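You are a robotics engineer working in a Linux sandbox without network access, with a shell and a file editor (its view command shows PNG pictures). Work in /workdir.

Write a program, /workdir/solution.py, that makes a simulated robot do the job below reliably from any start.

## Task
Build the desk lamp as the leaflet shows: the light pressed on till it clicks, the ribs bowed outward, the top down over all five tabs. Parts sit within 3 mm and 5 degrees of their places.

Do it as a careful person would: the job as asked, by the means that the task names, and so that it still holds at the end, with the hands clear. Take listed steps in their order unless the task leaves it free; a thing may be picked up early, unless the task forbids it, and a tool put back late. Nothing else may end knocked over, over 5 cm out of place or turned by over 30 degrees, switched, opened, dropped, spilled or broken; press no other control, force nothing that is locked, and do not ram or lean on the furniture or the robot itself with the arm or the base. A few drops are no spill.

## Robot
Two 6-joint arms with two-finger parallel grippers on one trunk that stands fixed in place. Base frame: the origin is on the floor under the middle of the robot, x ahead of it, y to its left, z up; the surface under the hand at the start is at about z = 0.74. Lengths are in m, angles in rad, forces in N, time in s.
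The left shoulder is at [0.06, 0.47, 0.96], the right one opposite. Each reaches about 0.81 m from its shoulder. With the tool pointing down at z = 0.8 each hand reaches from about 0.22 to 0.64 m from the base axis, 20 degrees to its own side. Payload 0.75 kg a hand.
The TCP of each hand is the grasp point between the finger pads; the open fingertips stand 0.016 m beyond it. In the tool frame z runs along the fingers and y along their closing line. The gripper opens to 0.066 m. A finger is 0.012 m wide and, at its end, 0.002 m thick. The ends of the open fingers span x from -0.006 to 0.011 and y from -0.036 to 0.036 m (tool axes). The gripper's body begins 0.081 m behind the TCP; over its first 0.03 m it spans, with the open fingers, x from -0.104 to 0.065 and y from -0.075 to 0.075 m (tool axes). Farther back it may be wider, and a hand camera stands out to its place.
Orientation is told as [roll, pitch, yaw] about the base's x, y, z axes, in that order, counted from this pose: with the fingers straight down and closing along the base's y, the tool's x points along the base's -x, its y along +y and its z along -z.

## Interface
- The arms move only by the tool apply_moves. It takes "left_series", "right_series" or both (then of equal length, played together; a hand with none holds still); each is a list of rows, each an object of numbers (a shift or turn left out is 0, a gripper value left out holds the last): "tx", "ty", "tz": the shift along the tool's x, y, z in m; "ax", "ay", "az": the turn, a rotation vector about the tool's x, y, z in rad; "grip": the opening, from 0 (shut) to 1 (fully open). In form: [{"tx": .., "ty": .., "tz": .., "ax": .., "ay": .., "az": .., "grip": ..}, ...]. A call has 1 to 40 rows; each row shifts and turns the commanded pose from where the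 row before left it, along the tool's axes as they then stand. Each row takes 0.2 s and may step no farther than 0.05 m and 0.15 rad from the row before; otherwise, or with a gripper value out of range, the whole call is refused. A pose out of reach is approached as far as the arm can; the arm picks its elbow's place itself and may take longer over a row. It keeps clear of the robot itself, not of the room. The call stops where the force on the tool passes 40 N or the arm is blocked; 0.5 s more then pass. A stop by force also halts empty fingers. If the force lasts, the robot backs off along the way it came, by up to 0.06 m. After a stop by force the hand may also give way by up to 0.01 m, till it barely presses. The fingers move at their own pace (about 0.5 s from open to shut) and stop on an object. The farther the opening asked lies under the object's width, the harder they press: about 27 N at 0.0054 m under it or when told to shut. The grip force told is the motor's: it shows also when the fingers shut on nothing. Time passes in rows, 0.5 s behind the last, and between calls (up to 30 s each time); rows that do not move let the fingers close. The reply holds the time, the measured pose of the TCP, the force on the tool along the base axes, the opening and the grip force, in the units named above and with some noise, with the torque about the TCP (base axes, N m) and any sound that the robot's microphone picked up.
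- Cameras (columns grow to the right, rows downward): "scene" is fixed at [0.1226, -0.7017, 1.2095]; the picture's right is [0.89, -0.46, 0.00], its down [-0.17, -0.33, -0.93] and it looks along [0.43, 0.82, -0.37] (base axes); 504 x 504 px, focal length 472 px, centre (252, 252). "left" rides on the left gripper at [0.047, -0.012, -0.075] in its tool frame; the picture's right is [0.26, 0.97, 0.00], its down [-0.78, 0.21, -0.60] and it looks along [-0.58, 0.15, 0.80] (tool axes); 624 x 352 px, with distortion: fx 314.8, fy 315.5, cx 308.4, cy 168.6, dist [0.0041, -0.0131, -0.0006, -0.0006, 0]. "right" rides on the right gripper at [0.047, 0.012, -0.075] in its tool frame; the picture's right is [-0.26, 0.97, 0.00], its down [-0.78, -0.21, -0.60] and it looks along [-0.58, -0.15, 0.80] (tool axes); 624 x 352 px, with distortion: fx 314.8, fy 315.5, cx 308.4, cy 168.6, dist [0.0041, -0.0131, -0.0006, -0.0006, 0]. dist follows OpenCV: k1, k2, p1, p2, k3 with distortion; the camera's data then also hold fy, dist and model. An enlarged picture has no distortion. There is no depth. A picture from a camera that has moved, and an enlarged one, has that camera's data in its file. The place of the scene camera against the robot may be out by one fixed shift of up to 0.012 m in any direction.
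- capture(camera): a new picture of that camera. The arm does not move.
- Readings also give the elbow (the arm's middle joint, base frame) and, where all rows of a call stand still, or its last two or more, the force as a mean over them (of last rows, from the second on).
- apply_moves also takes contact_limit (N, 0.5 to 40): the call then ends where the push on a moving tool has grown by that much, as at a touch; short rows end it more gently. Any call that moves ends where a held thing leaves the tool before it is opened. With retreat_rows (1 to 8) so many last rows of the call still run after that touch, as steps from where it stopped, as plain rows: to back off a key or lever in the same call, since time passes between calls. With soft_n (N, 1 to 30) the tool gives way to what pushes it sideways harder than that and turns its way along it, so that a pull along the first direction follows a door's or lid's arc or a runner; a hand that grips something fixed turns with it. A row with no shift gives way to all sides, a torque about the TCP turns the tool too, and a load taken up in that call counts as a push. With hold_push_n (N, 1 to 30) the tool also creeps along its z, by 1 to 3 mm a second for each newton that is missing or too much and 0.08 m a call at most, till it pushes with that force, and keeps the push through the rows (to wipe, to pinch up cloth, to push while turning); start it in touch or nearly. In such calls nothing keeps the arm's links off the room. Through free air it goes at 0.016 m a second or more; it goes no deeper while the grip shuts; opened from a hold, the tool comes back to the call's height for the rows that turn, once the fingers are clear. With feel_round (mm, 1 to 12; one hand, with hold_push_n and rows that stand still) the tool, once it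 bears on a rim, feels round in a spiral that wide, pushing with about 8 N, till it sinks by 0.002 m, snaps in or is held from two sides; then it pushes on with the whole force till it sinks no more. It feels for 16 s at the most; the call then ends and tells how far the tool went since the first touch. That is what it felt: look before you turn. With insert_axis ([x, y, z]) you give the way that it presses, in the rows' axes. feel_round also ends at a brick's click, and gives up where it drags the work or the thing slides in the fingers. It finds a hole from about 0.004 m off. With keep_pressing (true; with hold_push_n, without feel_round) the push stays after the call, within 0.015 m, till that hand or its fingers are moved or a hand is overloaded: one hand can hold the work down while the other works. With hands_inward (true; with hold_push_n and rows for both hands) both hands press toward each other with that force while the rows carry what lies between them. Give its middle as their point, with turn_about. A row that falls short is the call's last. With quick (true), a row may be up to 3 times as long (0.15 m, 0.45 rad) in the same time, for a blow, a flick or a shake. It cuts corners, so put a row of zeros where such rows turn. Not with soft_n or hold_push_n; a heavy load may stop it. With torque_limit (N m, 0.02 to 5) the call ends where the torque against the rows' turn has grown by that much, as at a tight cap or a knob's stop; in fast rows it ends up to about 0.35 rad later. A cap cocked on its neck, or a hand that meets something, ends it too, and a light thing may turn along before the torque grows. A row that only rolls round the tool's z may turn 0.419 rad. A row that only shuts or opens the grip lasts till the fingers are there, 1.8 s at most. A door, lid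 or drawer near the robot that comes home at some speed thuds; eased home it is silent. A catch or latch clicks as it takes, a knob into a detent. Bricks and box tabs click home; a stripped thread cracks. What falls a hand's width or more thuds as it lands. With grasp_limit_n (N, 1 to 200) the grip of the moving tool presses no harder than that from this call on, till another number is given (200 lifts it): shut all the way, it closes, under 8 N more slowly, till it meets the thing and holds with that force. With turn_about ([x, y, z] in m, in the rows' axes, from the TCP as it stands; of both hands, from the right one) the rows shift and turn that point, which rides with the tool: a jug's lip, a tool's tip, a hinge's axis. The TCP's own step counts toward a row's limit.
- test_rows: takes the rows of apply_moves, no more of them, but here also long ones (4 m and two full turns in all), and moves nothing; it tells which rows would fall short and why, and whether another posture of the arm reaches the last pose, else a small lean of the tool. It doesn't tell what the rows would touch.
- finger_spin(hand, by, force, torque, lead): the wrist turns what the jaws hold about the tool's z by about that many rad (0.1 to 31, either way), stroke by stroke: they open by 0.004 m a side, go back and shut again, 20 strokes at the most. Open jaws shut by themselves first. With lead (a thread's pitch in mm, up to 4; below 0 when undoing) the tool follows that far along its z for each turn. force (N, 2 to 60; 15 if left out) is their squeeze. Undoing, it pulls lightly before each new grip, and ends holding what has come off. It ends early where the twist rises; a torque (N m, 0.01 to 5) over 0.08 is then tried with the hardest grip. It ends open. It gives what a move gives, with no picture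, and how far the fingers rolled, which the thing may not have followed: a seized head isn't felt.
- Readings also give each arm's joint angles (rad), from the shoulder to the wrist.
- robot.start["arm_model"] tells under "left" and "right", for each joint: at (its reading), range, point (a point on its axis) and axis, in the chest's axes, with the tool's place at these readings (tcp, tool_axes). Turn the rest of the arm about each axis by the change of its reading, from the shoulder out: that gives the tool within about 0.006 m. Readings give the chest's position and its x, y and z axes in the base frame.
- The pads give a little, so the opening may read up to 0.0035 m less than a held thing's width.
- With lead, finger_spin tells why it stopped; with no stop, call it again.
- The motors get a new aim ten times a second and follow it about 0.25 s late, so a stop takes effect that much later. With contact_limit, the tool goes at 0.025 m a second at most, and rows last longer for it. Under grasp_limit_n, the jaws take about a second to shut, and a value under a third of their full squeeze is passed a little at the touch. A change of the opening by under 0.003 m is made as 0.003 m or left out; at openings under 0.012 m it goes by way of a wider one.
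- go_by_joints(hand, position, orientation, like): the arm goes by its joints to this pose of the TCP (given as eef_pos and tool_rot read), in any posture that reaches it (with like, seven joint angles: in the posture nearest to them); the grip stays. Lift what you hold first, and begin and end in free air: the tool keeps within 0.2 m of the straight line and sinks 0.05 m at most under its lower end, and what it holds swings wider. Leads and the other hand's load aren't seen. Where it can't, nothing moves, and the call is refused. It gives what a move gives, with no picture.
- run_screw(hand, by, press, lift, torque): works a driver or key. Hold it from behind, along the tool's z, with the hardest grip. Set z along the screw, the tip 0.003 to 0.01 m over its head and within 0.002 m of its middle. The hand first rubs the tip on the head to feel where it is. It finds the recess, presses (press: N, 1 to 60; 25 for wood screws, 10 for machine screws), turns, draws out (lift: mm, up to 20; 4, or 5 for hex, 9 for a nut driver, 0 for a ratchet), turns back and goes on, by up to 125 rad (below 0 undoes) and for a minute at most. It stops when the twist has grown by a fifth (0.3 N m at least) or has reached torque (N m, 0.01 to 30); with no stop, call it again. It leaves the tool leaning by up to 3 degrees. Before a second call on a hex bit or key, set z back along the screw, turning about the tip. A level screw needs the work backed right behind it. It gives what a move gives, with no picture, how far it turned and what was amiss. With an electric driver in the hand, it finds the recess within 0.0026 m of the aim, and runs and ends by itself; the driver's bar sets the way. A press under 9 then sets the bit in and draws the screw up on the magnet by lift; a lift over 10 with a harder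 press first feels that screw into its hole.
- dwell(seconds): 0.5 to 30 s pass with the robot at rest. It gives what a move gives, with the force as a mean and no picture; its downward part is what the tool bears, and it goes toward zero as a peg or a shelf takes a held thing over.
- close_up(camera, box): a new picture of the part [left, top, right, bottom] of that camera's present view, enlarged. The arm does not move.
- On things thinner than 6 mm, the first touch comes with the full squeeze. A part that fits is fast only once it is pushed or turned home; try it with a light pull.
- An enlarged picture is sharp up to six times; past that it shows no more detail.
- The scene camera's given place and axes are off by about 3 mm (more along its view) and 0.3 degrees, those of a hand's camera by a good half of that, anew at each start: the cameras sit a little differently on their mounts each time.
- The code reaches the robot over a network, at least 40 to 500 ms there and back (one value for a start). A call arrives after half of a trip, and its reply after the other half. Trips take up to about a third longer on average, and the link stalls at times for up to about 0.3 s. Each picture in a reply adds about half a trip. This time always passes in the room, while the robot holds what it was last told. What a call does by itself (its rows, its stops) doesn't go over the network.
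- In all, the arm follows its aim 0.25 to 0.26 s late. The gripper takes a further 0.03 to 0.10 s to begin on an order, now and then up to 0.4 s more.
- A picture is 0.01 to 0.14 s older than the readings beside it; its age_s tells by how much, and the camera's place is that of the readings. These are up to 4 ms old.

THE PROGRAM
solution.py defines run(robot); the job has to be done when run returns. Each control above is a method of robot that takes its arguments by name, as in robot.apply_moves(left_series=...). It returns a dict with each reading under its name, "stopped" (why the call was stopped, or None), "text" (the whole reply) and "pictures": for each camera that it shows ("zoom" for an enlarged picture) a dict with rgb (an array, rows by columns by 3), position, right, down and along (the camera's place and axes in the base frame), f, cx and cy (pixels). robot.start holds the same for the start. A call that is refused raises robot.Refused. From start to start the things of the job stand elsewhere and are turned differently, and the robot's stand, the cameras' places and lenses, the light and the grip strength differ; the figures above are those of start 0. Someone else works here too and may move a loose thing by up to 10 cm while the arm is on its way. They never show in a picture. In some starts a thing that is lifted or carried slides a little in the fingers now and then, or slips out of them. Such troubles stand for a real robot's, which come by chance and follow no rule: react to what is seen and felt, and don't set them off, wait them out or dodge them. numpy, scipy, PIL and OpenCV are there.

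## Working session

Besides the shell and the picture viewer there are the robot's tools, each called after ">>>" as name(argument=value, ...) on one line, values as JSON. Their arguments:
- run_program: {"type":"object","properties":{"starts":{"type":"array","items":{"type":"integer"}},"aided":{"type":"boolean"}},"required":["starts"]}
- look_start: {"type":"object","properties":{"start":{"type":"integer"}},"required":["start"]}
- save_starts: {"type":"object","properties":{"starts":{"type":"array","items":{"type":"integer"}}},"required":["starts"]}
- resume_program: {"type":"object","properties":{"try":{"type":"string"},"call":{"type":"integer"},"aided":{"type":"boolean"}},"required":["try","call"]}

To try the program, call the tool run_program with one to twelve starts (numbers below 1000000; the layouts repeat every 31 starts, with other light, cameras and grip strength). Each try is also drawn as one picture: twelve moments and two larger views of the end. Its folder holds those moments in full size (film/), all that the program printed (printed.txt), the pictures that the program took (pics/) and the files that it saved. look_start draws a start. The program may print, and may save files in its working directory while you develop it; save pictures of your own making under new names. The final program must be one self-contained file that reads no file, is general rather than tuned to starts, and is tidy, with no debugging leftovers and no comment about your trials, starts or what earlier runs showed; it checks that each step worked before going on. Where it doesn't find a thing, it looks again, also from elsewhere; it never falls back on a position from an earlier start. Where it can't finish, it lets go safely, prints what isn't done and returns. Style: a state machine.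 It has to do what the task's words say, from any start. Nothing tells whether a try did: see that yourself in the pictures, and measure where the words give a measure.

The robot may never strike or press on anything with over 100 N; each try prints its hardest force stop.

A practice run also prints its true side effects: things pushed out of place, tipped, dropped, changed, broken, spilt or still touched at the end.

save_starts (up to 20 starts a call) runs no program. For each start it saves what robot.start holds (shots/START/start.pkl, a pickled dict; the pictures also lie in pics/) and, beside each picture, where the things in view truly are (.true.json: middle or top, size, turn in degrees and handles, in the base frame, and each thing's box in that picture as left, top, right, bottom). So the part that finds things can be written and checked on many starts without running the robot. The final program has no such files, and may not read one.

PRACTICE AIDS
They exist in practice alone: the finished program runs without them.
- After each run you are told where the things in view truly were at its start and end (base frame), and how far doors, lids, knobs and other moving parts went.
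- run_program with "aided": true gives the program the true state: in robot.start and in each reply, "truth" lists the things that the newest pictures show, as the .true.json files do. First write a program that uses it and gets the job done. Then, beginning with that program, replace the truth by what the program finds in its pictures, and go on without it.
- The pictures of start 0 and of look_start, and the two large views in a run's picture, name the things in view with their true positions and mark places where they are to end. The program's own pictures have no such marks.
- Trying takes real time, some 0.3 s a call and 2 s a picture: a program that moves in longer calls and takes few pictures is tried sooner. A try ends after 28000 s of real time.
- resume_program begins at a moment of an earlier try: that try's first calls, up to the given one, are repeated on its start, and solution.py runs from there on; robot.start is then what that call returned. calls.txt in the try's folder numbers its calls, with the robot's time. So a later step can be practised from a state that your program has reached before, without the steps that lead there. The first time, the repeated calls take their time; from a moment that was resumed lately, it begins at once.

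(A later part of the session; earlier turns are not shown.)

```bash
cd /workdir/dev; cat p1_core.py; cat p2_vision.py
```

```text
from itertools import chain, product

import cv2
import numpy as np
from scipy import ndimage
from scipy.optimize import least_squares
from scipy.spatial.transform import Rotation

MM = 0.001
DEG = np.pi / 180
UP = np.array([0.0, 0.0, 1.0])
DOWNWARD = np.diag([-1.0, 1.0, -1.0])
TABLE = 0.74


class Trouble(Exception):
    """A step did not work out; the state machine decides whether to try it again."""


# ---------------------------------------------------------------- poses

def rot(vector):
    return cv2.Rodrigues(np.asarray(vector, float))[0]


def rot_x(a):
    c, s = np.cos(a), np.sin(a)
    return np.array([[1, 0, 0], [0, c, -s], [0, s, c]])


def rot_y(a):
    c, s = np.cos(a), np.sin(a)
    return np.array([[c, 0, s], [0, 1, 0], [-s, 0, c]])


def rot_z(a):
    c, s = np.cos(a), np.sin(a)
    return np.array([[c, -s, 0], [s, c, 0], [0, 0, 1]])


def rotvec(R):
    axis = np.array([R[2, 1] - R[1, 2], R[0, 2] - R[2, 0], R[1, 0] - R[0, 1]]) / 2
    cosine, sine = (np.trace(R) - 1) / 2, np.sqrt(axis @ axis)
    if cosine < -0.9:
        return Rotation.from_matrix(R).as_rotvec()
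    return axis * (np.arctan2(sine, cosine) / sine if sine > 1e-9 else 1.0)


def pose(R=None, p=(0, 0, 0)):
    T = np.eye(4)
    if R is not None:
        T[:3, :3] = R
    T[:3, 3] = p
    return T


def flat_pose(x, y, z, yaw=0.0):
    return pose(rot_z(yaw), (x, y, z))


def inverse(T):
    return pose(T[:3, :3].T, -T[:3, :3].T @ T[:3, 3])


def carry(T, points):
    return np.asarray(points, float) @ T[:3, :3].T + T[:3, 3]


def motion(x):
    """The pose for a shift x[:3] and a rotation vector x[3:]."""
    return pose(rot(x[3:]), x[:3])


def difference(A, B):
    """Shift and rotation vector that lead from A to B, in A's axes."""
    D = inverse(A) @ B
    return np.r_[D[:3, 3], rotvec(D[:3, :3])]


def shifted(T, by):
    return pose(T[:3, :3], T[:3, 3] + by)


def yaw_of(T):
    return np.arctan2(T[1, 0], T[0, 0])


def tilt_of(T):
    return np.arccos(np.clip(abs(T[2, 2]), 0, 1))


def wrap(angle, period=2 * np.pi):
    return (angle + period / 2) % period - period / 2


def norm(v):
    return np.linalg.norm(v, axis=-1)


def unit(v):
    return v / np.maximum(norm(v), 1e-12)[..., None]


def tool_axes(yaw, lean=0.0):
    """Fingers down with the camera looking along yaw; lean swings the fingers that way too."""
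    return rot_z(yaw) @ rot_y(-lean) @ DOWNWARD


def between(A, B, step=0.02, turn=0.1):
    """Evenly spaced poses from A (left out) to B."""
    v, d = rotvec(A[:3, :3].T @ B[:3, :3]), B[:3, 3] - A[:3, 3]
    n = max(1, int(np.ceil(max(norm(d) / step, norm(v) / turn))))
    return [pose(A[:3, :3] @ rot(v * k / n), A[:3, 3] + d * k / n) for k in range(1, n + 1)]


def camera_pose(data):
    u, _, v = np.linalg.svd(np.c_[data["right"], data["down"], data["along"]])
    return pose(u @ v, data["position"])


# ---------------------------------------------------------------- arm geometry

SHOULDER = {"left": np.array([0.06, 0.47, 0.96]), "right": np.array([0.06, -0.47, 0.96])}
JOINT_SIGNS = {"left": np.array([-1, 1, 1, -1, 1, -1]), "right": np.ones(6)}
UPPER_ARM = np.array([0.06, 0.0, 0.3])
FOREARM, HAND = 0.3, 0.2
WRIST_REACH = 0.595
JOINT_LOW = np.array([-3.0, -1.75, 0.1, -2.97, -1.75, -2.97])
JOINT_HIGH = np.array([3.0, 1.18, 3.0, 2.97, 2.14, 2.97])
HAND_CORNERS = np.array([(x, side * y, z) for x, y, z in ((65, 30, -80), (30, 76, -95), (-36, 76, -95), (-118, 22, -118))
                         for side in (-1, 1)]) * MM
BODY_FRONT, BODY_TOP = 0.185, 0.87      # the robot's own frame, behind the table


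def forward(shoulder, q):
    upper = rot_z(q[0]) @ rot_y(q[1])
    fore = upper @ rot_y(q[2])
    hand = fore @ rot_z(q[3]) @ rot_y(q[4]) @ rot_z(q[5])
    return pose(hand, shoulder + upper @ UPPER_ARM + fore[:, 2] * FOREARM + hand[:, 2] * HAND)


def backward(shoulder, T, near=None):
    """Joint angles for a tool pose, elbow up; a wrist beyond reach gives the stretched arm.
    The wrist is bent downward, or else the way that comes nearer to the given angles."""
    w = T[:3, 3] - T[:3, 2] * HAND - shoulder
    length, kink = norm(UPPER_ARM), np.arctan2(UPPER_ARM[0], UPPER_ARM[2])
    bend = np.arccos(np.clip((w @ w - length ** 2 - FOREARM ** 2) / (2 * length * FOREARM), -1, 1))
    rise = np.arctan2(FOREARM * np.sin(bend), length + FOREARM * np.cos(bend))
    q = [np.arctan2(w[1], w[0]), np.arctan2(np.hypot(w[0], w[1]), w[2]) - rise - kink, bend + kink]
    R = (rot_z(q[0]) @ rot_y(q[1] + q[2])).T @ T[:3, :3]
    q = np.array(q + [np.arctan2(R[1, 2], R[0, 2]), np.arccos(np.clip(R[2, 2], -1, 1)), np.arctan2(R[2, 1], -R[2, 0])])
    return flipped(q) if near is not None and np.cos(q[3] - near[3]) < 0 else q


def jacobian(shoulder, q, point):
    """How a point that rides with the tool shifts and turns for each joint's turn."""
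    upper = rot_z(q[0]) @ rot_y(q[1])
    fore = upper @ rot_y(q[2])
    wrist = fore @ rot_z(q[3])
    axes = np.array([UP, upper[:, 1], upper[:, 1], fore[:, 2], wrist[:, 1], (wrist @ rot_y(q[4]))[:, 2]])
    elbow = shoulder + upper @ UPPER_ARM
    places = np.array([shoulder] * 2 + [elbow] + [elbow + fore[:, 2] * FOREARM] * 3)
    return np.c_[np.cross(axes, point - places), axes].T


def flipped(q):
    """The same tool pose with the wrist bent the other way."""
    return np.r_[q[:3], wrap(q[3] + np.pi), -q[4], wrap(q[5] + np.pi)]


def levers(q):
    """How far the weight beyond shoulder, elbow and wrist hangs out, as a measure of their load."""
    upper = UPPER_ARM[0] * np.cos(q[1]) + UPPER_ARM[2] * np.sin(q[1])
    fore = FOREARM * np.sin(q[1] + q[2])
    hand = 0.4 * HAND * (np.sin(q[1] + q[2]) * np.cos(q[4]) + np.cos(q[1] + q[2]) * np.sin(q[4]) * np.cos(q[3]))
    return np.array([0.0, upper + 0.7 * (fore + hand), fore + hand, 0.0, hand, 0.0])


def reaches(side, *poses, spare=0.0, flip=False, bend=0.2):
    """Whether the arm can follow these poses, one close after the other, with its wrist bent one way."""
    q = None
    for T in poses:
        x, _, z = carry(T, HAND_CORNERS).T
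        if ((x < BODY_FRONT + spare) & (z < BODY_TOP)).any():
            return False
        if norm(T[:3, 3] - T[:3, 2] * HAND - SHOULDER[side]) > WRIST_REACH - spare:
            return False
        before, q = q, backward(SHOULDER[side], T, q)
        if before is None and flip:
            q = flipped(q)
        jumps = before is not None and abs(q - before).max() > 1.0
        if jumps or abs(q[4]) < bend or (q < JOINT_LOW).any() or (q > JOINT_HIGH).any():
            return False
    return True


def bearing(side, point):
    """The direction from a shoulder to a point."""
    return np.arctan2(point[1] - SHOULDER[side][1], point[0] - SHOULDER[side][0])
from p1_core import *  # DBG


# ---------------------------------------------------------------- pictures

OTHER, MAT, WALNUT, PLYWOOD, ORANGE, YELLOW, WHITE, DARK, OUTSIDE = range(9)
REDNESS, YELLOWNESS, PALENESS = (1.0, -0.5, -0.5), (0.5, 0.5, -1.0), (0.3, -1.0, 0.7)
BLONDNESS = (-0.7, 1.5, -0.5)      # tells plywood from walnut and from the tube
DARKNESS = (-0.3, -0.3, -0.4)
USUAL_MAT = np.array([165.0, 180.0, 146.0])


def grow(mask, by):
    return cv2.distanceTransform((~mask).astype(np.uint8), cv2.DIST_L2, 3) <= by


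def mat_colour(rgb):
    """The colour of the green mat, which serves as the grey card; None if little of it shows."""
    pixels = rgb[::3, ::3].reshape(-1, 3)
    green = (pixels[:, 1] > 1.02 * pixels[:, 0]) & (pixels[:, 1] > 1.1 * pixels[:, 2]) & (pixels[:, 1] > 90)
    return np.median(pixels[green], axis=0) if green.mean() > 0.15 else None


class View:
    """A picture with its camera's pose and its pixels sorted into colour classes."""

    def __init__(self, data, camera, mat):
        self.pose = camera
        self.focal = np.array([data["f"], data.get("fy", data["f"])])
        self.centre = np.array([data["cx"], data["cy"]])
        self.dist = data.get("dist", np.zeros(5))
        self.colour = (data["rgb"].astype(np.float32) + 4) / np.float32(mat + 4)
        self.size = np.array(self.colour.shape[1::-1])
        smooth = cv2.GaussianBlur(self.colour, (0, 0), 1.0)
        u, v = np.log(smooth[..., 0] / smooth[..., 1]), np.log(smooth[..., 2] / smooth[..., 1])
        w, light = u + 0.45 * v, smooth.max(axis=2)
        self.labels = np.select(
            [(light < 0.34) & (u < 0.3), (abs(u - 0.02) < 0.09) & (abs(v) < 0.065), (v < -0.24) & (w < 0.09),
             (v < -0.78 * u) & (u > 0.38), (v < -0.55), w > 0.28, (u > 0.21) & (v < -0.12),
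             (v > 0.05) & (u > 0.05) & (u < 0.22) & (light > 0.6)],
            [DARK, MAT, YELLOW, ORANGE, YELLOW, WALNUT, PLYWOOD, WHITE], OTHER).astype(np.uint8)
        thick = ~grow(self.labels != DARK, 0.02 * data["f"])
        self.hidden = grow(thick, 0.035 * data["f"]) & grow(self.labels == DARK, 0.008 * data["f"])

    def pixels(self, points):
        """Pixel places of points given in the camera's frame."""
        depth = np.maximum(points[..., 2], 1e-3)
        x, y = np.clip(points[..., 0] / depth, -3, 3), np.clip(points[..., 1] / depth, -3, 3)
        k1, k2, p1, p2, _ = self.dist
        r2 = np.minimum(x * x + y * y, 1.6)
        gain = 1 + r2 * (k1 + r2 * k2)
        bent = np.stack([x * gain + 2 * p1 * x * y + p2 * (r2 + 2 * x * x),
                         y * gain + 2 * p2 * x * y + p1 * (r2 + 2 * y * y)], axis=-1)
        return bent * self.focal + self.centre

    def project(self, points):
        return self.pixels(carry(inverse(self.pose), points))

    def read(self, image, uv, outside):
        inside = ((uv >= 0) & (uv < self.size)).all(axis=-1)
        index = np.clip(uv, 0, self.size - 1).astype(int)
        return np.where(inside, image[index[..., 1], index[..., 0]], outside)

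    def classes(self, points):
        return self.read(self.labels, self.project(points), OUTSIDE)

    def cover(self, bodies, margin=1.5 * MM):
        """The pixels behind the fingers and behind these convex bodies (sets of corner points)."""
        mask = self.hidden.astype(np.uint8)
        for corners in bodies:
            hull = cv2.convexHull(np.round(self.project(corners)).astype(np.int32))
            width = 2 * margin * self.focal[0] / norm(corners.mean(axis=0) - self.pose[:3, 3])
            cv2.fillConvexPoly(mask, hull, 1)
            cv2.polylines(mask, [hull], True, 1, int(width) + 1)
        return mask.astype(bool)


# ---------------------------------------------------------------- models of the parts

def ring(radius, z=0.0, count=16):
    a = np.arange(count) * 2 * np.pi / count
    return np.c_[radius * np.cos(a), radius * np.sin(a), np.full(count, z)] * MM


def rectangle(x0, x1, y0, y1, z=0.0):
    return np.array([[x0, y0, z], [x1, y0, z], [x1, y1, z], [x0, y1, z]]) * MM


def along_outline(corners, spacing):
    """Points along a closed outline, with the direction of the side that each lies on."""
    points, tangents = [], []
    for a, b in zip(corners, np.roll(corners, -1, axis=0)):
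        n = max(1, round(norm(b - a) / spacing))
        points += [a + (b - a) * (k + 0.5) / n for k in range(n)]
        tangents += [unit(b - a)] * n
    return np.array(points), np.array(tangents)


def edge_rows(points, tangents, one, other, channel, always=False):
    """Edge samples: place, direction, the normals of the two faces that meet, colour weights, and
    whether the edge shows always or only where it is part of the silhouette."""
    parts = [np.broadcast_to(x, points.shape) for x in (points, tangents, one, other, channel)]
    return np.c_[np.hstack(parts), np.full(len(points), float(always))]


def solid_edges(corners, depth, channel, spacing=3 * MM, bottom=True):
    """The edges of a flat outline (counter-clockwise) that is drawn down by depth."""
    points, tangents = along_outline(corners, spacing)
    outward = np.cross(tangents, UP)
    rows = [edge_rows(points, tangents, outward, UP, channel)]
    if bottom:
        rows.append(edge_rows(points - UP * depth, tangents, outward, -UP, channel))
    sides = np.cross(unit(np.roll(corners, -1, axis=0) - corners), UP)
    for drop in np.arange(0.7 * spacing, depth - 0.5 * spacing, spacing):
        rows.append(edge_rows(corners - UP * drop, UP, sides, np.roll(sides, 1, axis=0), channel))
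    return np.vstack(rows)


def turned_edges(profile, channel, count=48):
    """The rims of a round solid whose profile is given as radius and height, from the bottom up."""
    outward = unit(ring(1, 0, count))
    slopes = unit(np.diff(np.array(profile, float), axis=0))
    faces = [-UP] + [outward * up - UP * out for out, up in slopes] + [UP]
    return np.vstack([edge_rows(ring(radius, z, count), np.cross(UP, outward), below, above, channel)
                      for (radius, z), below, above in zip(profile, faces, faces[1:])])


def marking_edges(corners, channel, spacing=2 * MM):
    """The edges of a patch on a face; the channel is higher inside than around it."""
    points, tangents = along_outline(corners, spacing)
    outward = np.cross(tangents, UP)
    return edge_rows(points, tangents, outward, outward, channel, always=True)


def placed_edges(rows, T):
    turned = [rows[:, k:k + 3] @ T[:3, :3].T for k in (3, 6, 9)]
    return np.hstack([carry(T, rows[:, :3])] + turned + [rows[:, 12:]])


def slot_edges(inner, outer, width):
    rows = marking_edges(rectangle(inner, outer, -width / 2, width / 2), np.negative(REDNESS))
    return np.vstack([placed_edges(rows, flat_pose(0, 0, 0, k * FIFTH)) for k in range(5)])


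def slot_points(*radii):
    return np.vstack([ring(r, 0, 5) for r in radii])


def spread_over(poses, points):
    return np.einsum("nij,kj->nki", poses[:, :3, :3], points) + poses[:, None, :3, 3]


class Probes:
    """Points of a part and around it, each with what its colour class counts for."""

    def __init__(self, *groups):
        self.points = np.vstack([points for points, *_ in groups])
        tables = []
        for points, weight, wanted, covering in groups:
            table = np.full(OUTSIDE + 1, -1.0)
            table[[DARK, OUTSIDE, *covering]] = 0
            table[list(wanted)] = 1
            tables.append(np.tile(table * weight / len(points), (len(points), 1)))
        self.table = np.vstack(tables) / sum(weight for _, weight, *_ in groups)

    def score(self, view, poses):
        return self.table[np.arange(len(self.points)), view.classes(spread_over(poses, self.points))].sum(axis=1)


class Part:
    def __init__(self, name, level, radius, height, colour, probes, edges, period=0.0, slots=None, posts=None):
        self.name = name
        self.level = TABLE + level * MM      # height of its origin when it stands on the table
        self.radius, self.height = radius * MM, height * MM
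        self.colour, self.probes, self.edges = colour, probes, edges
        self.period, self.slots = period, slots    # the turn after which it looks the same; points in its slots
        self.posts = np.array(posts or [(0, radius)]) * MM      # upright cylinders that hold it, as y and radius
        self.middle = UP * (height / 2 - level) * MM
        self.hull = np.vstack([ring(radius, z - level, 24) for z in (0, height)])


FIFTH = 2 * np.pi / 5
SLOT_RADIUS = 48 * MM
RIB_BODY, RIB_TAB, RIB_TOP = 115.5 * MM, 15.5 * MM, 127.5 * MM
RIB_PITCH = 46 * MM
UPRIGHT = pose(rot_x(np.pi / 2))


def rib_outline():
    t = np.linspace(0, 1, 13)
    bow = np.c_[15 - 7 * t + 17 * np.sin(np.pi * t ** 0.7), 115.5 * t]
    top = [(2, 115.5), (2, 124.5), (0, 127.5), (-8, 127.5), (-10, 124.5), (-10, 115.5), (-16, 115.5)]
    foot = [(-16, 0), (-12, 0), (-12, -14.5), (-11, -15.5), (11, -15.5), (12, -14.5), (12, 0)]
    outline = np.vstack([bow, top, foot])
    return np.c_[outline, np.full(len(outline), 2.0)] * MM


RIB_EDGES = placed_edges(solid_edges(rib_outline(), 4 * MM, REDNESS), UPRIGHT)
RIB_FINE_EDGES = placed_edges(np.vstack([solid_edges(rib_outline(), 4 * MM, REDNESS, MM)] + [
    row for row in solid_edges(rib_outline(), 4 * MM, REDNESS, 0.15 * MM) if row[5]]), UPRIGHT)
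RIB_CORNERS = carry(UPRIGHT, np.vstack([rib_outline(), rib_outline() - 4 * MM * UP]))
RIB_PIECES = [RIB_CORNERS[keep] for keep in (RIB_CORNERS[:, 2] > -MM, (RIB_CORNERS[:, 2] < MM) & (abs(RIB_CORNERS[:, 0]) < 13 * MM))]
RIB_FACE = np.array([(x, 0, z) for x, z in ((-8, 30), (18, 30), (-8, 65), (18, 65), (-8, 100), (8, 100), (-4, 121))]) * MM
RIB_TAB_TOP = np.array([(x, y, 127.5) for x in (-7, -4, -1) for y in (-1.5, 0, 1.5)]) * MM
RIB_SHOULDER = np.array([(x, y, 115.5) for x in np.linspace(2.3, 7.7, 5) for y in (-1.2, 0, 1.2)]) * MM
RIB_BY_SHOULDER = np.array([(x, y, z) for d in (0.4, 1.4, 2.4) for x, z in ((8 + 0.3 * d, 115.5 - d), (2, 115.5 + d))
                            for y in (-1.2, 0, 1.2)]) * MM
RIB_END = np.array([(9.9, 110.5), (8, 115.5), (2, 115.5), (2, 120), (2, 124.5), (0, 127.5), (-8, 127.5)])
RIB_END_LINES = np.array([np.linspace(a, b, 10)[1:-1] for a, b in chain(
    (((x0, y, z0), (x1, y, z1)) for (x0, z0), (x1, z1) in zip(RIB_END, RIB_END[1:]) for y in (-2, 2)),
    (((x, -2, z), (x, 2, z)) for x, z in RIB_END[[1, 2, 4, 5, 6]]))]) * MM
SLOT = rectangle(-12.2, 12.2, -2.15, 2.15)
SLOT_EDGES = marking_edges(SLOT, DARKNESS, 0.4 * MM)
RIB_SEATS = [flat_pose(0, k * RIB_PITCH, 0) for k in range(-2, 3)]
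STANDING = (PLYWOOD, ORANGE, OTHER)

BASE = Part("base", 25, 72, 33, (WALNUT,),
            Probes((ring(65, 0, 24), 3, (WALNUT,), STANDING), (ring(87, -12, 24), 3, (MAT,), STANDING),
                   (ring(4, 8, 6), 1, (YELLOW, ORANGE, WHITE), (PLYWOOD, OTHER))),
            np.vstack([solid_edges(ring(72, 0, 120), 0, REDNESS, bottom=False), slot_edges(36.2, 60.3, 3.9)]),
            FIFTH, slot_points(39, 45, 51, 57))
TOP_RIM = solid_edges(ring(60, 0, 120), 6 * MM, REDNESS)
TOP = Part("top", 6, 60, 26, (WALNUT,),
           Probes((ring(55, 0, 24), 3, (WALNUT,), STANDING), (ring(67, -3, 24), 3, (MAT,), STANDING),
                  (ring(4, 12, 6), 1, (WALNUT,), ())),
           np.vstack([TOP_RIM, slot_edges(37.8, 50.5, 4.45)]),
           FIFTH, slot_points(40, 44, 48))
PUCK = Part("light", 0, 24.5, 27, (YELLOW,),
            Probes((ring(10, 25, 8), 2, (YELLOW,), ()), (ring(20.5, 22, 12), 1, (WHITE,), (OTHER,)),
                   (ring(37, 12, 12), 1, (MAT,), STANDING + (WALNUT,))),
            np.vstack([marking_edges(ring(16.05, 22.1, 48), YELLOWNESS),
                       turned_edges(((24.5, 0), (24.5, 18.4), (20.8, 22.1)), PALENESS)[48:]]))
TUBE = Part("tube", 0, 28, 111, (ORANGE,),
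            Probes((np.vstack([ring(25.5, 111, 12), ring(23, 55, 8), ring(23, 5, 12)]), 2, (ORANGE,), (WALNUT,)),
                   (np.vstack([ring(35, 111, 16), ring(35, 0, 16)]), 2, (MAT,), STANDING + (WALNUT, WHITE))),
            solid_edges(ring(28, 111, 72), 111 * MM, REDNESS))
LYING = UPRIGHT @ pose(None, -TUBE.middle)      # the tube's own frame in that of the fallen tube
FALLEN_TUBE = Part("tube", 28, 62, 56, (ORANGE,),
                   Probes((carry(LYING, np.vstack([ring(22, z, 8) for z in (6, 39, 72, 105)])), 2, (ORANGE,), (WALNUT,)),
                          (along_outline(rectangle(-42, 42, -74, 74), 14 * MM)[0], 2, (MAT,), STANDING[::2] + (WALNUT, WHITE))),
                   placed_edges(TUBE.edges, LYING), np.pi, posts=[(y, 32) for y in range(-40, 41, 20)])


def block_with(seats):
    """The slotted block with ribs in these seats; its x axis points the way of their bows."""
    groups = [(along_outline(rectangle(-24, 24, -109, 109), 16 * MM)[0], 1, (WALNUT,), STANDING),
              (along_outline(rectangle(-41, 41, -126, 126, -10), 16 * MM)[0], 1, (MAT,), STANDING)]
    groups += [(carry(RIB_SEATS[k], RIB_FACE), 0.2, (PLYWOOD,), (OTHER, ORANGE)) for k in seats]
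    rib, slot = RIB_EDGES[RIB_EDGES[:, 2] > MM], marking_edges(SLOT, np.negative(REDNESS))
    edges = [marking_edges(rectangle(-30, 30, -115, 115), REDNESS, 3 * MM)]
    edges += [placed_edges(rib if k in seats else slot, T) for k, T in enumerate(RIB_SEATS)]
    return Part("block", 20, 119, 148 if seats else 20, (WALNUT, PLYWOOD), Probes(*groups), np.vstack(edges),
                2 * np.pi if seats else np.pi, posts=[(y, 39) for y in range(-90, 91, 30)])


def finger_edges(near_y):
    """The outline of the open fingers' ends as a hand's camera sees it, in the tool's frame."""
    rows = []
    for y, outline in ((near_y, ((-3.4, -10), (-1.2, 15.1), (9.5, 14.6), (15.2, -10))),
                       (-near_y, ((-7.2, -10), (-1.8, 15.9), (8.5, 15.9), (16.4, -10)))):
        corners = np.array([(x * MM, y, z * MM) for x, z in outline])
        for a, b, outward in zip(corners, corners[1:], ((-1, 0, 0), UP, (1, 0, 0))):
            rows.append(edge_rows(np.linspace(a, b, 16)[2:-2], unit(b - a), outward, outward, DARKNESS, always=True))
    return np.vstack(rows)


def rib_silhouette(eye, channel):
    """Those of a rib's edges that have no other part of it before or behind them, as seen from eye."""
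    rows = RIB_FINE_EDGES.copy()
    rows[:, 12:15] = channel
    sight = rows[:, :3] + 0.15 * MM * (rows[:, 6:9] + rows[:, 9:12]) - eye
    ways = (np.linspace(-2, 2, 21)[:, None] * MM - eye[1]) / sight[:, 1]
    x, _, z = np.moveaxis(eye + sight * ways[..., None], -1, 0) / MM
    face = cv2.fillPoly(np.zeros((1600, 600), np.uint8), [np.int32(rib_outline()[:, :2] / MM * 10 + 200)], 1)
    return rows[~face[np.int32(z * 10 + 200).clip(0, 1599), np.int32(x * 10 + 200).clip(0, 599)].any(axis=0)]


def clear_of_ribs(rows, eye, seats):
    """Those of the block's edges that have no other rib before or behind them, as seen from eye."""
    for k in seats:
        y, sight = RIB_SEATS[k][1, 3], rows[:, :3] - eye
        x, _, z = (eye + sight * ((y - eye[1]) / sight[:, 1])[:, None]).T / MM
        rows = rows[(abs(x - 6) > 25) | (abs(z - 65) > 66) | (abs(rows[:, 1] - y) < 3 * MM)]
    return rows


# ---------------------------------------------------------------- finding and measuring

def grid_poses(xs, ys, z, yaws=(0.0,)):
    x, y, yaw = (a.ravel() for a in np.meshgrid(xs, ys, yaws))
    poses = np.tile(np.eye(4), (len(x), 1, 1))
    poses[:, 0, 0] = poses[:, 1, 1] = np.cos(yaw)
    poses[:, 0, 1], poses[:, 1, 0] = -np.sin(yaw), np.sin(yaw)
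    poses[:, :3, 3] = np.c_[x, y, np.full(len(x), z)]
    return poses


def best_pose(view, probes, poses):
    """The best-scoring pose; of several that score alike, the middle one."""
    scores = np.concatenate([probes.score(view, poses[k:k + 4000]) for k in range(0, len(poses), 4000)])
    best = poses[scores.argmax()]
    alike = poses[(scores > scores.max() - 0.02) & (norm(poses[:, :3, 3] - best[:3, 3]) < 0.015)]
    alike = alike[alike[:, :3, 0] @ best[:3, 0] > 0.98]
    return flat_pose(*alike[:, :3, 3].mean(axis=0), yaw_of(alike.mean(axis=0))), scores.max()


def spot(view, part, near=(0.47, 0.15), span=(0.3, 0.62), level=None):
    """Where the part most likely stands upright in this view, and how well it matches (1 at best)."""
    level = part.level if level is None else level
    step = min(part.radius / 6, 8 * MM)
    cells = grid_poses(*(c + np.arange(-s, s + step / 2, step) for c, s in zip(near, span)), level)
    likely = grow(np.isin(view.labels, part.colour), 0.03 * view.focal[0])
    cells = cells[view.read(likely, view.project(cells[:, :3, 3] + UP * 0.01), False)]
    if not len(cells):
        return None, -1.0
    coarse, fine = [0.0], np.zeros(1)
    if part.period and part.slots is None:
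        coarse, fine = np.arange(0, part.period, 0.12), np.arange(-4, 5) * 0.02
    T, _ = best_pose(view, part.probes, np.vstack([cells @ flat_pose(0, 0, 0, yaw) for yaw in coarse]))
    shifts = np.linspace(-step, step, 9)
    T, score = best_pose(view, part.probes, grid_poses(T[0, 3] + shifts, T[1, 3] + shifts, level, yaw_of(T) + fine))
    if part.slots is not None:
        shifts = np.arange(-4, 5) * MM
        poses = grid_poses(T[0, 3] + shifts, T[1, 3] + shifts, level, np.arange(0, part.period, 0.025))
        redness = cv2.GaussianBlur(view.colour @ np.float32(REDNESS), (0, 0), 1.0)
        redness[view.hidden] = usual = np.median(view.read(redness, view.project(carry(T, ring(45))), 0.3))
        T = poses[view.read(redness, view.project(spread_over(poses, part.slots)), usual).sum(axis=1).argmin()]
    return T, score


def find_edges(view, rows, T, reach, hidden):
    """Seeks the model's visible edges across their direction, up to reach pixels off.
    Returns the samples found, their normals and places in the picture, and how many were sought."""
    eye = inverse(T)[:3, 3] - rows[:, :3]
    one, other = (eye * rows[:, 6:9]).sum(axis=1), (eye * rows[:, 9:12]).sum(axis=1)
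    shown = (one * other < 0) | (rows[:, 15] > 0)
    rows, outward = rows[shown], (abs(other)[:, None] * rows[:, 6:9] + abs(one)[:, None] * rows[:, 9:12])[shown]
    outward[rows[:, 15] > 0] = rows[rows[:, 15] > 0, 6:9]
    uv = view.pixels(carry(T, rows[:, :3]))
    normals = unit(view.pixels(carry(T, rows[:, :3] + 1e-4 * rows[:, 3:6])) - uv)[:, ::-1] * (1, -1)
    normals *= np.sign(((view.pixels(carry(T, rows[:, :3] + 1e-4 * unit(outward))) - uv) * normals).sum(axis=1))[:, None]
    blur = max(0.8, view.focal[0] / 1200)
    steps = np.arange(-reach - 2 * blur, reach + 2 * blur + 0.01, 0.5)
    lines = uv[:, None] + steps[:, None] * normals[:, None]
    free = ~view.read(hidden, lines[:, abs(steps) <= 3], True).any(axis=1)
    rows, uv, normals, lines = rows[free], uv[free], normals[free], lines[free]
    if not len(rows):
        return rows, normals, uv, 0
    grid = np.float32(lines - 0.5)
    profiles = cv2.remap(view.colour, grid[..., 0], grid[..., 1], cv2.INTER_LINEAR, borderMode=cv2.BORDER_REPLICATE)
    slopes = -ndimage.gaussian_filter1d((profiles * rows[:, None, 12:15]).sum(axis=2), 2 * blur, order=1, mode="nearest")
    slopes *= 2 * blur * ~view.read(hidden, lines, True)
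    peak = (slopes * np.exp(-0.5 * (steps / (1.5 * reach)) ** 2) * (abs(steps) <= reach)).argmax(axis=1)
    a, b, c = (slopes[np.arange(len(peak)), np.clip(peak + k, 0, len(steps) - 1)] for k in (-1, 0, 1))
    offsets = steps[peak] + 0.25 * (a - c) / np.minimum(a - 2 * b + c, -1e-9)
    found = (b > 0.012) & (b >= a) & (b >= c)
    return rows[found], normals[found], (uv + offsets[:, None] * normals)[found], len(rows)


def fit(view, rows, guess, spread, reach=4 * MM, bodies=(), start=None):
    """Fits an edge model's pose. spread is how far it may lie from guess, as shifts and turns in
    its own axes. Returns the pose, the share of its visible edges that match, and their number."""
    hidden = view.cover(bodies)
    prior = inverse(view.pose) @ guess
    T = prior if start is None else inverse(view.pose) @ start
    scale = view.focal[0] / norm(carry(T, rows[:, :3].mean(axis=0)))
    noise = max(0.7, 0.2 * MM * scale)
    reach = max(reach * scale, 3 * noise)
    for reach in np.r_[reach, np.geomspace(reach, 3 * noise, 5)]:
        found, normals, places, sought = find_edges(view, rows, T, reach, hidden)
        if len(found) < 8:
            return guess, 0.0, 0

        def misses(pose_):
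            return ((view.pixels(carry(pose_, found[:, :3])) - places) * normals).sum(axis=1)

        for width in np.geomspace(reach, max(reach / 4, noise), 4):
            miss = misses(T)
            slopes = np.stack([(misses(T @ motion(d)) - miss) * 1e5 for d in np.eye(6) * 1e-5], axis=1)
            weights = 1 / (1 + (miss / width) ** 2) / noise
            system = np.vstack([slopes * weights[:, None], np.diag(1 / np.asarray(spread))])
            T = T @ motion(-np.linalg.lstsq(system, np.r_[miss * weights, difference(prior, T) / spread], rcond=None)[0])
    matched = int((abs(misses(T)) < 1.5 * noise).sum())
    view.debug = getattr(view, "debug", []) + [(places, misses(T), view.pixels(carry(T, found[:, :3])), found, normals)]  # DBG
    return view.pose @ T, matched / sought, matched


def fit_rib(view, guess, about, spread, reach, lowest=-1.0):
    """Fits a rib's outline, from that height of it up; spread counts at the point that it turns about."""
    rows = rib_silhouette(carry(inverse(guess), view.pose[:3, 3]), BLONDNESS)
    pivot = pose(None, carry(inverse(guess), about))
    rows = placed_edges(rows[(rows[:, 2] > lowest) & (rows[:, 2] < 0.1)], inverse(pivot))
    T, share, count = fit(view, rows, guess @ pivot, spread, reach)
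    return T @ inverse(pivot), share, count


def find_shoulder(view, T, slides):
    """A held rib's pose, slid along its length till the steps of its upper end lie on edges of the
    picture, and its shoulder in the shade that the hand casts there."""
    shifts = np.array([(0, y, z) for z in slides for y in np.arange(-2.4, 2.5, 0.2) * MM])
    shades = np.log(cv2.GaussianBlur(view.colour, (0, 0), 1.0))
    gradient = np.stack(np.gradient(shades, axis=(1, 0)), axis=-1)

    def seen(image, points):
        uv = view.project(carry(T, points + shifts[:, None]))
        column, row = np.moveaxis(np.clip(uv, 0, view.size - 1).astype(int), -1, 0)
        return image[row, column], (uv < view.size - 1).all(axis=(1, 2))

    shade = seen(shades, RIB_BY_SHOULDER)[0].mean(axis=(1, 2)) - seen(shades, RIB_SHOULDER)[0].mean(axis=(1, 2))
    scores = 2 * shade - abs(shifts[:, 2]) / 0.05
    for line in RIB_END_LINES:
        first, last = view.project(carry(T, line[[0, -1]] - 5 * MM * UP))
        slopes, shown = seen(gradient, line)
        contrast = norm(np.median(slopes @ (unit(last - first)[::-1] * (1, -1)), axis=1))
        scores += shown * (np.tanh(contrast / 0.06) - 0.7)
    view.shade = scores.max()  # DBG
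    return T @ pose(None, shifts[scores.argmax()] * UP)


def shows_tab(view, T):
    """Whether the pale end of a rib that stands about at T shows against the top around it."""
    places = carry(T, RIB_TAB_TOP + np.arange(-10, 11)[:, None, None] * (0, MM, 0))
    across = view.read(view.colour[..., 1], view.project(places), 0.0).mean(axis=1)
    view.ratio = across[7:14].max() / np.median(across)  # DBG
    return across[7:14].max() > 1.22 * np.median(across)
```

```bash
cd /workdir/dev; cat harness.py; cat cfg.py; cat build.py; cat summ.py; cat stub.py; ls /workdir; ls /workdir/tries 2>/dev/null | tail -15
```

```text
"""Development-only wrapper: notes, overlays, logs and checkpoints."""
import pickle, io, os, time, traceback, numpy as np, cv2
class Dev:
    def __init__(s,robot):
        s._r=robot; s.start=robot.start; s.Refused=robot.Refused; s.log=[]; s.n=0; s.view=None; s.views=[]; s.t=robot.start.get('time_s',0)
        s.f=open('notes.txt','w'); os.makedirs('ov',exist_ok=True); s.truth=robot.start.get('truth'); s.t0=time.time(); s.tag=''
    def note(s,*a):
        def fm(x):
            if isinstance(x,np.ndarray): return '['+' '.join('%.1f'%v if abs(x).max()>=1.5 else '%.3f'%v if abs(x).max()<1.5 and len(x)<4 and False else '%.2f'%v for v in x.ravel())+']'
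            if isinstance(x,(float,np.floating)): return '%.3f'%x if abs(x)<2 else '%.1f'%x
            return str(x)
        print('%d|%.0f'%(s.n,s.t),*[fm(x) for x in a],file=s.f,flush=True)
    def flush(s):
        if s.view is not None:
            import dbg
            im=dbg.overlay(s.view); cv2.imwrite('ov/%04d.jpg'%s.view.n,im[...,::-1],[1,92]); s.view=None
    def keep(s,view,data):
        s.flush(); view.n=s.n; s.view=view
        np.save('ov/%04d.npy'%s.n,data['rgb'])
        s.views.append(dict({k:v for k,v in data.items() if k!='rgb'},n=s.n,pose=view.pose,q=view.q,side=view.side,truth=s.truth,tag=s.tag,mat=(data['rgb'][0,0]+4.0)/view.colour[0,0]-4))
    def true(s,name):
        return [t for t in (s.truth or []) if t['name']==name]
    def __getattr__(s,name):
        if name.startswith('__'): raise AttributeError(name)
        f=getattr(s._r,name)
        def call(**k):
            s.n+=1
            try: r=f(**k)
            except s.Refused as e: s.note('REFUSED',name,e); raise
            s.t=r.get('time_s',s.t)
            if r.get('truth') is not None and r.get('pictures'): s.truth=r['truth']
            s.log.append((s.n,name,k,{a:b for a,b in r.items() if a!='pictures'},s.tag))
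            extra=[l for l in r.get('text','').split('\n') if l and not l.startswith(('left_','right_','time_s','chest','left joints','right joints','The left joints','The right joints')) and 'joints allow a turn' not in l and not l.startswith(('stops so far','stopped in'))] if name not in('capture','close_up') else []
            if extra or r.get('stopped'): s.note('  >>',r.get('stopped'),'|',' / '.join(extra)[:400])
            return r
        return call
    def checkpoint(s,job,name):
        s.tag=name; s.note('==',name,'real %.0f'%(time.time()-s.t0))
        p=pickle.Pickler(open('ck_%04d_%s.pkl'%(s.n,name),'wb')); p.persistent_id=lambda o:'robot' if o is s else None
        p.dump((job,name,s.n))
    def restore(s,file):
        u=pickle.Unpickler(open(file,'rb')); u.persistent_load=lambda i:s
        job,name,s.n=u.load()
        if not hasattr(job,'site'): job.site=None
        import p2_vision as V
        job.parts={"base": V.BASE, "light": V.PUCK, "tube": V.TUBE, "top": V.TOP, "block": V.block_with(job.seats)}
        return job,name
    def save(s):
        s.flush(); pickle.dump((s.log,s.views),open('log.pkl','wb'))
def main(robot,Job):
    import json
    cfg=json.load(open('/workdir/dev/cfg.json')); dev=Dev(robot); dev.cfg=cfg
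    try:
        if robot.start['time_s']>1:
            best=None
            for f in cfg['resume'].values():
                job,name=dev.restore(f)
                d=sum(np.linalg.norm(np.subtract(a.reply[k+'_eef_pos'],robot.start[k+'_eef_pos'])) for k,a in job.arms.items())
                if best is None or d<best[0]: best=d,f
            job,name=dev.restore(best[1]); dev.note('resumed',best,os.getcwd())
            if cfg.get('x'):
                import importlib; importlib.import_module(cfg['x']).experiment(job)
            else: job.run(getattr(job,cfg.get('state') or name))
        else:
            job=Job(dev); job.run(job.survey)
    except SystemExit: pass
    except Exception as e: traceback.print_exc(file=dev.f); print("CRASH",repr(e))
    finally: dev.save()
def views(run):
    from p2_vision import View
    log,vs=pickle.load(open(f'/workdir/runs/{run}/log.pkl','rb')); return log,{v['n']:dict(v,run=run) for v in vs}
def view(d):
    from p2_vision import View
    v=View(dict(d,rgb=np.load(f"/workdir/runs/{d['run']}/ov/{d['n']:04d}.npy")),d['pose'],d['mat']); v.q=d['q']; v.side=d['side']; return v
#!/usr/bin/env python3
"""cfg.py key=value ... ; resume=run:state picks the last checkpoint of that state"""
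import sys,json,glob
c={'resume':{}}
for a in sys.argv[1:]:
    k,v=a.split('=',1)
    if k=='resume':
        for item in v.split(','):
            run,state,*i=item.split(':'); f=sorted(glob.glob(f'/workdir/runs/{run}/ck_*_{state}.pkl'))[int(i[0]) if i else -1]
            c['resume'][run.split('start')[1].split('_')[0]]=f; print(run,'call',int(f.split('ck_')[1][:4]))
    else:
        try: c[k]=json.loads(v)
        except: c[k]=v
json.dump(c,open('/workdir/dev/cfg.json','w'))
#!/usr/bin/env python3
"""build.py [out]: joins the parts into one file without the development lines"""
import sys,re
HEAD='''"""Builds the desk lamp: light, shade tube, five ribs and top, in the leaflet's order.

The hands' cameras find and measure the parts by fitting their edges, and they also tell where the
soft arms truly are. The left hand builds; the right hand slides the block of ribs within its reach
and back again. The state machine is the class Job.
"""
'''
parts=[''.join(l for l in open(f'/workdir/dev/{p}.py') if '# DBG' not in l).strip('\n') for p in ('p1_core','p2_vision','p3_arm','p4_plan','p5_job')]
s=HEAD+'\n\n\n'.join(parts)+'\n\n\ndef run(robot):\n    job = Job(robot)\n    job.run(job.survey)\n'
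open(sys.argv[1] if len(sys.argv)>1 else '/workdir/dev/built.py','w').write(s)
#!/usr/bin/env python3
import sys,glob,re
for d in sorted(glob.glob(f'/workdir/runs/{sys.argv[1]}_start*'),key=lambda s:int(s.split('start')[1])):
    t=open(d+'/notes.txt').read(); s=int(d.split('start')[1])
    st=re.findall(r'stands (\S+)',t); se=re.findall(r'seated (\w+) (\S+) \d+ (\[.*?\])',t)
    print(s,'L%d'%(s%31),t.strip().split('\n')[-1][:40],'taps',t.count('sink 10.5'),t.count('sink 15.0'),t.count('sink 7.0'),'push',t.count('push 8'),'stands',' '.join(x[:4] for x in st),' '.join(f'{a} {b[:4]} {c}' for a,b,c in se))
    for l in t.split('\n'):
        if 'TROUBLE' in l or 'REFUSED' in l or 'Traceback' in l or ('>>' in l and 'heard: snap' not in l): print('      ',l[:200])
import sys; sys.path.insert(0,'/workdir/dev')
import harness, p5_job
def run(robot): harness.main(robot,p5_job.Job)
dev
my
pics
runs
shots
solution.py
start0
```

```bash
cd /workdir/runs; ls | tail -30; ls 053_start78 | head -60; ls 053_start78/film; grep -n "TROUBLE" -B14 -A8 053_start78/notes.txt | cut -c1-220 | sed -n 20,90p
```

```text
048_start56
048_start57
049_start32
049_start36
049_start37
049_start38
049_start39
049_start40
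049_start41
049_start42
049_start58
049_start59
049_start60
049_start61
050_start62
050_start63
051_start61
052_start61
053_start105
053_start106
053_start107
053_start108
053_start109
053_start74
053_start75
053_start76
053_start77
053_start78
053_start79
053_start80
calls.txt
ck_0000_survey.pkl
ck_0042_decide.pkl
ck_0042_place_base.pkl
ck_0061_decide.pkl
ck_0061_study_base.pkl
ck_0081_decide.pkl
ck_0081_take_part.pkl
ck_0101_decide.pkl
ck_0101_take_part.pkl
ck_0113_recover.pkl
ck_0119_survey.pkl
ck_0143_decide.pkl
ck_0143_take_part.pkl
ck_0163_decide.pkl
ck_0163_take_part.pkl
ck_0177_press_light.pkl
ck_0191_decide.pkl
ck_0191_take_part.pkl
ck_0205_set_round.pkl
ck_0206_recover.pkl
ck_0212_survey.pkl
ck_0235_decide.pkl
ck_0235_take_part.pkl
ck_0247_set_round.pkl
ck_0263_decide.pkl
ck_0263_fetch_block.pkl
ck_0269_recover.pkl
ck_0271_survey.pkl
ck_0290_decide.pkl
ck_0290_fetch_block.pkl
ck_0312_decide.pkl
ck_0312_take_rib.pkl
ck_0329_set_rib.pkl
ck_0359_decide.pkl
ck_0359_take_rib.pkl
ck_0375_set_rib.pkl
ck_0389_decide.pkl
ck_0389_take_rib.pkl
ck_0406_set_rib.pkl
ck_0421_decide.pkl
ck_0421_take_rib.pkl
ck_0437_set_rib.pkl
ck_0460_decide.pkl
ck_0460_take_rib.pkl
ck_0476_set_rib.pkl
ck_0491_decide.pkl
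ck_0491_take_part.pkl
ck_0506_set_round.pkl
ck_0520_decide.pkl
ck_0520_return_block.pkl
ck_0541_decide.pkl
ck_0541_finish.pkl
film
film.png
log.pkl
notes.txt
ov
pics
printed.txt
00_0s.png
01_35s.png
02_75s.png
03_110s.png
04_142s.png
05_199s.png
06_260s.png
07_380s.png
08_470s.png
09_648s.png
10_757s.png
11_882s.png
55-139|212   sight left 1.000 0.854 193 d [0.00 0.26 -0.24] tilt 0.312 rise 1.057
56-139|212   spotted block 0.458 [434.7 2.4 760.0]
57-139|212   spotted light 1.000 [399.8 154.7 740.0]
58-139|212   spotted top 0.946 [396.8 558.4 746.0]
--
91-187|303   push 16 [-0.58 0.62 0.87] [2.0 -1.1 13.1]
92-191|308 == decide real 434
93-191|308 == take_part real 434
94-196|313   measure tube 0.688 [0.95 0.94] 137 d [3.6 -0.2 2.0] tilt 0.332
95-200|321    settle left [1.7 -0.4 0.8] [-0.11 0.24 -0.03] trim [0.0 0.4 -3.7 0.0 0.0 0.0]
96-201|323    settle left [-0.17 -0.89 -0.56] [-0.00 -0.01 0.16] trim [0.0 0.8 -3.0 0.0 0.0 0.0]
97-202|323   measure tube 0.516 [0.97 0.91] 114 d [-0.2 -0.1 1.8] tilt 0.201
98-203|325   at grasp [0.78 -0.42 1.30] [-0.01 0.19 0.09]
99-204|326   gripped tube 55.0 10.4
100-205|326   measure tube 0.594 [0.93 0.92] 106 d [-0.0 -0.1 1.7] tilt 0.302
101-205|326   in hand tube [2.0 0.3 103.0]
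102-205|326 == set_round real 456
103-205|326   bring at 0.906
104-206|329   >> stopped in row 5 (left hand): the held thing left the tool; the commanded pose is now the measured one | 
105:206|329 !! TROUBLE set_round the left arm fell short: stopped in row 5 (left hand): the held thing left the tool; the commanded pose is now the measured one
106-206|329 == recover real 458
107-212|336 == survey real 465
108-226|350   spotted base 0.738 [476.0 301.0 765.0]
109-229|354   sight left 0.768 0.915 236 d [0.10 -0.10 -0.20] tilt 0.205 rise 0.402
110-232|358   sight left 0.762 0.848 184 d [0.18 0.33 -0.08] tilt 0.262 rise 0.774
111-232|358   spotted block 0.814 [435.0 4.7 760.0]
112-232|358   spotted top 1.000 [397.0 557.0 746.0]
113-232|358   spotted tube 0.864 [370.6 336.3 768.0]
--
124-247|395 == set_round real 565
125-247|395   bring at 0.906
126-250|401   base here 0.881 37 [-0.1 0.1 -0.2 -0.6 0.6 2.3]
127-250|401   held 0.952 118 [-0.2 -0.1 -0.1 -1.5 -3.0 -1.7]
128-252|405    settle left [0.01 0.47 1.45] [-0.12 0.06 -0.03] trim [0.0 -1.1 -2.8 0.0 0.0 0.0]
129-253|407   sink 15.0 [-1.1 0.9 14.4] [0.10 0.18 0.09] [-1.7 0.0 -2.0]
130-254|408   sink 11.0 [-1.0 0.6 9.7] [0.08 0.19 0.09] [-0.70 -0.20 -0.70]
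131-255|410   sink -3.5 [0.55 -0.77 0.47] [-0.22 -0.19 0.10] [-2.1 1.1 -0.1]
132-263|420   seated tube 0.931 134 [-0.29 0.46 1.36] 0.224
133-263|420 == decide real 600
134-263|420 == fetch_block real 600
135-268|426   measure block 0.724 [0.62 0.63] 294 d [-5.0 -0.5 2.4] tilt 0.235
136-268|426   posture 0.930 True
137-269|426 REFUSED go_by_joints it found no way there; nothing moved
138:269|426 !! TROUBLE fetch_block it found no way there; nothing moved
139-269|426 == recover real 613
140-271|430 == survey real 614
141-284|441   spotted base 0.750 [478.0 302.0 765.0]
142-287|445   sight left 0.804 0.927 166 d [-0.25 -0.19 0.03] tilt 0.034 rise 0.219
143-290|449   sight left 0.607 0.860 129 d [0.19 0.12 0.21] tilt 0.504 rise 2.3
144-290|449   spotted block 0.625 [434.8 5.2 760.0]
145-290|449   spotted top 1.000 [396.8 558.4 746.0]
146-290|449 == decide real 666
```

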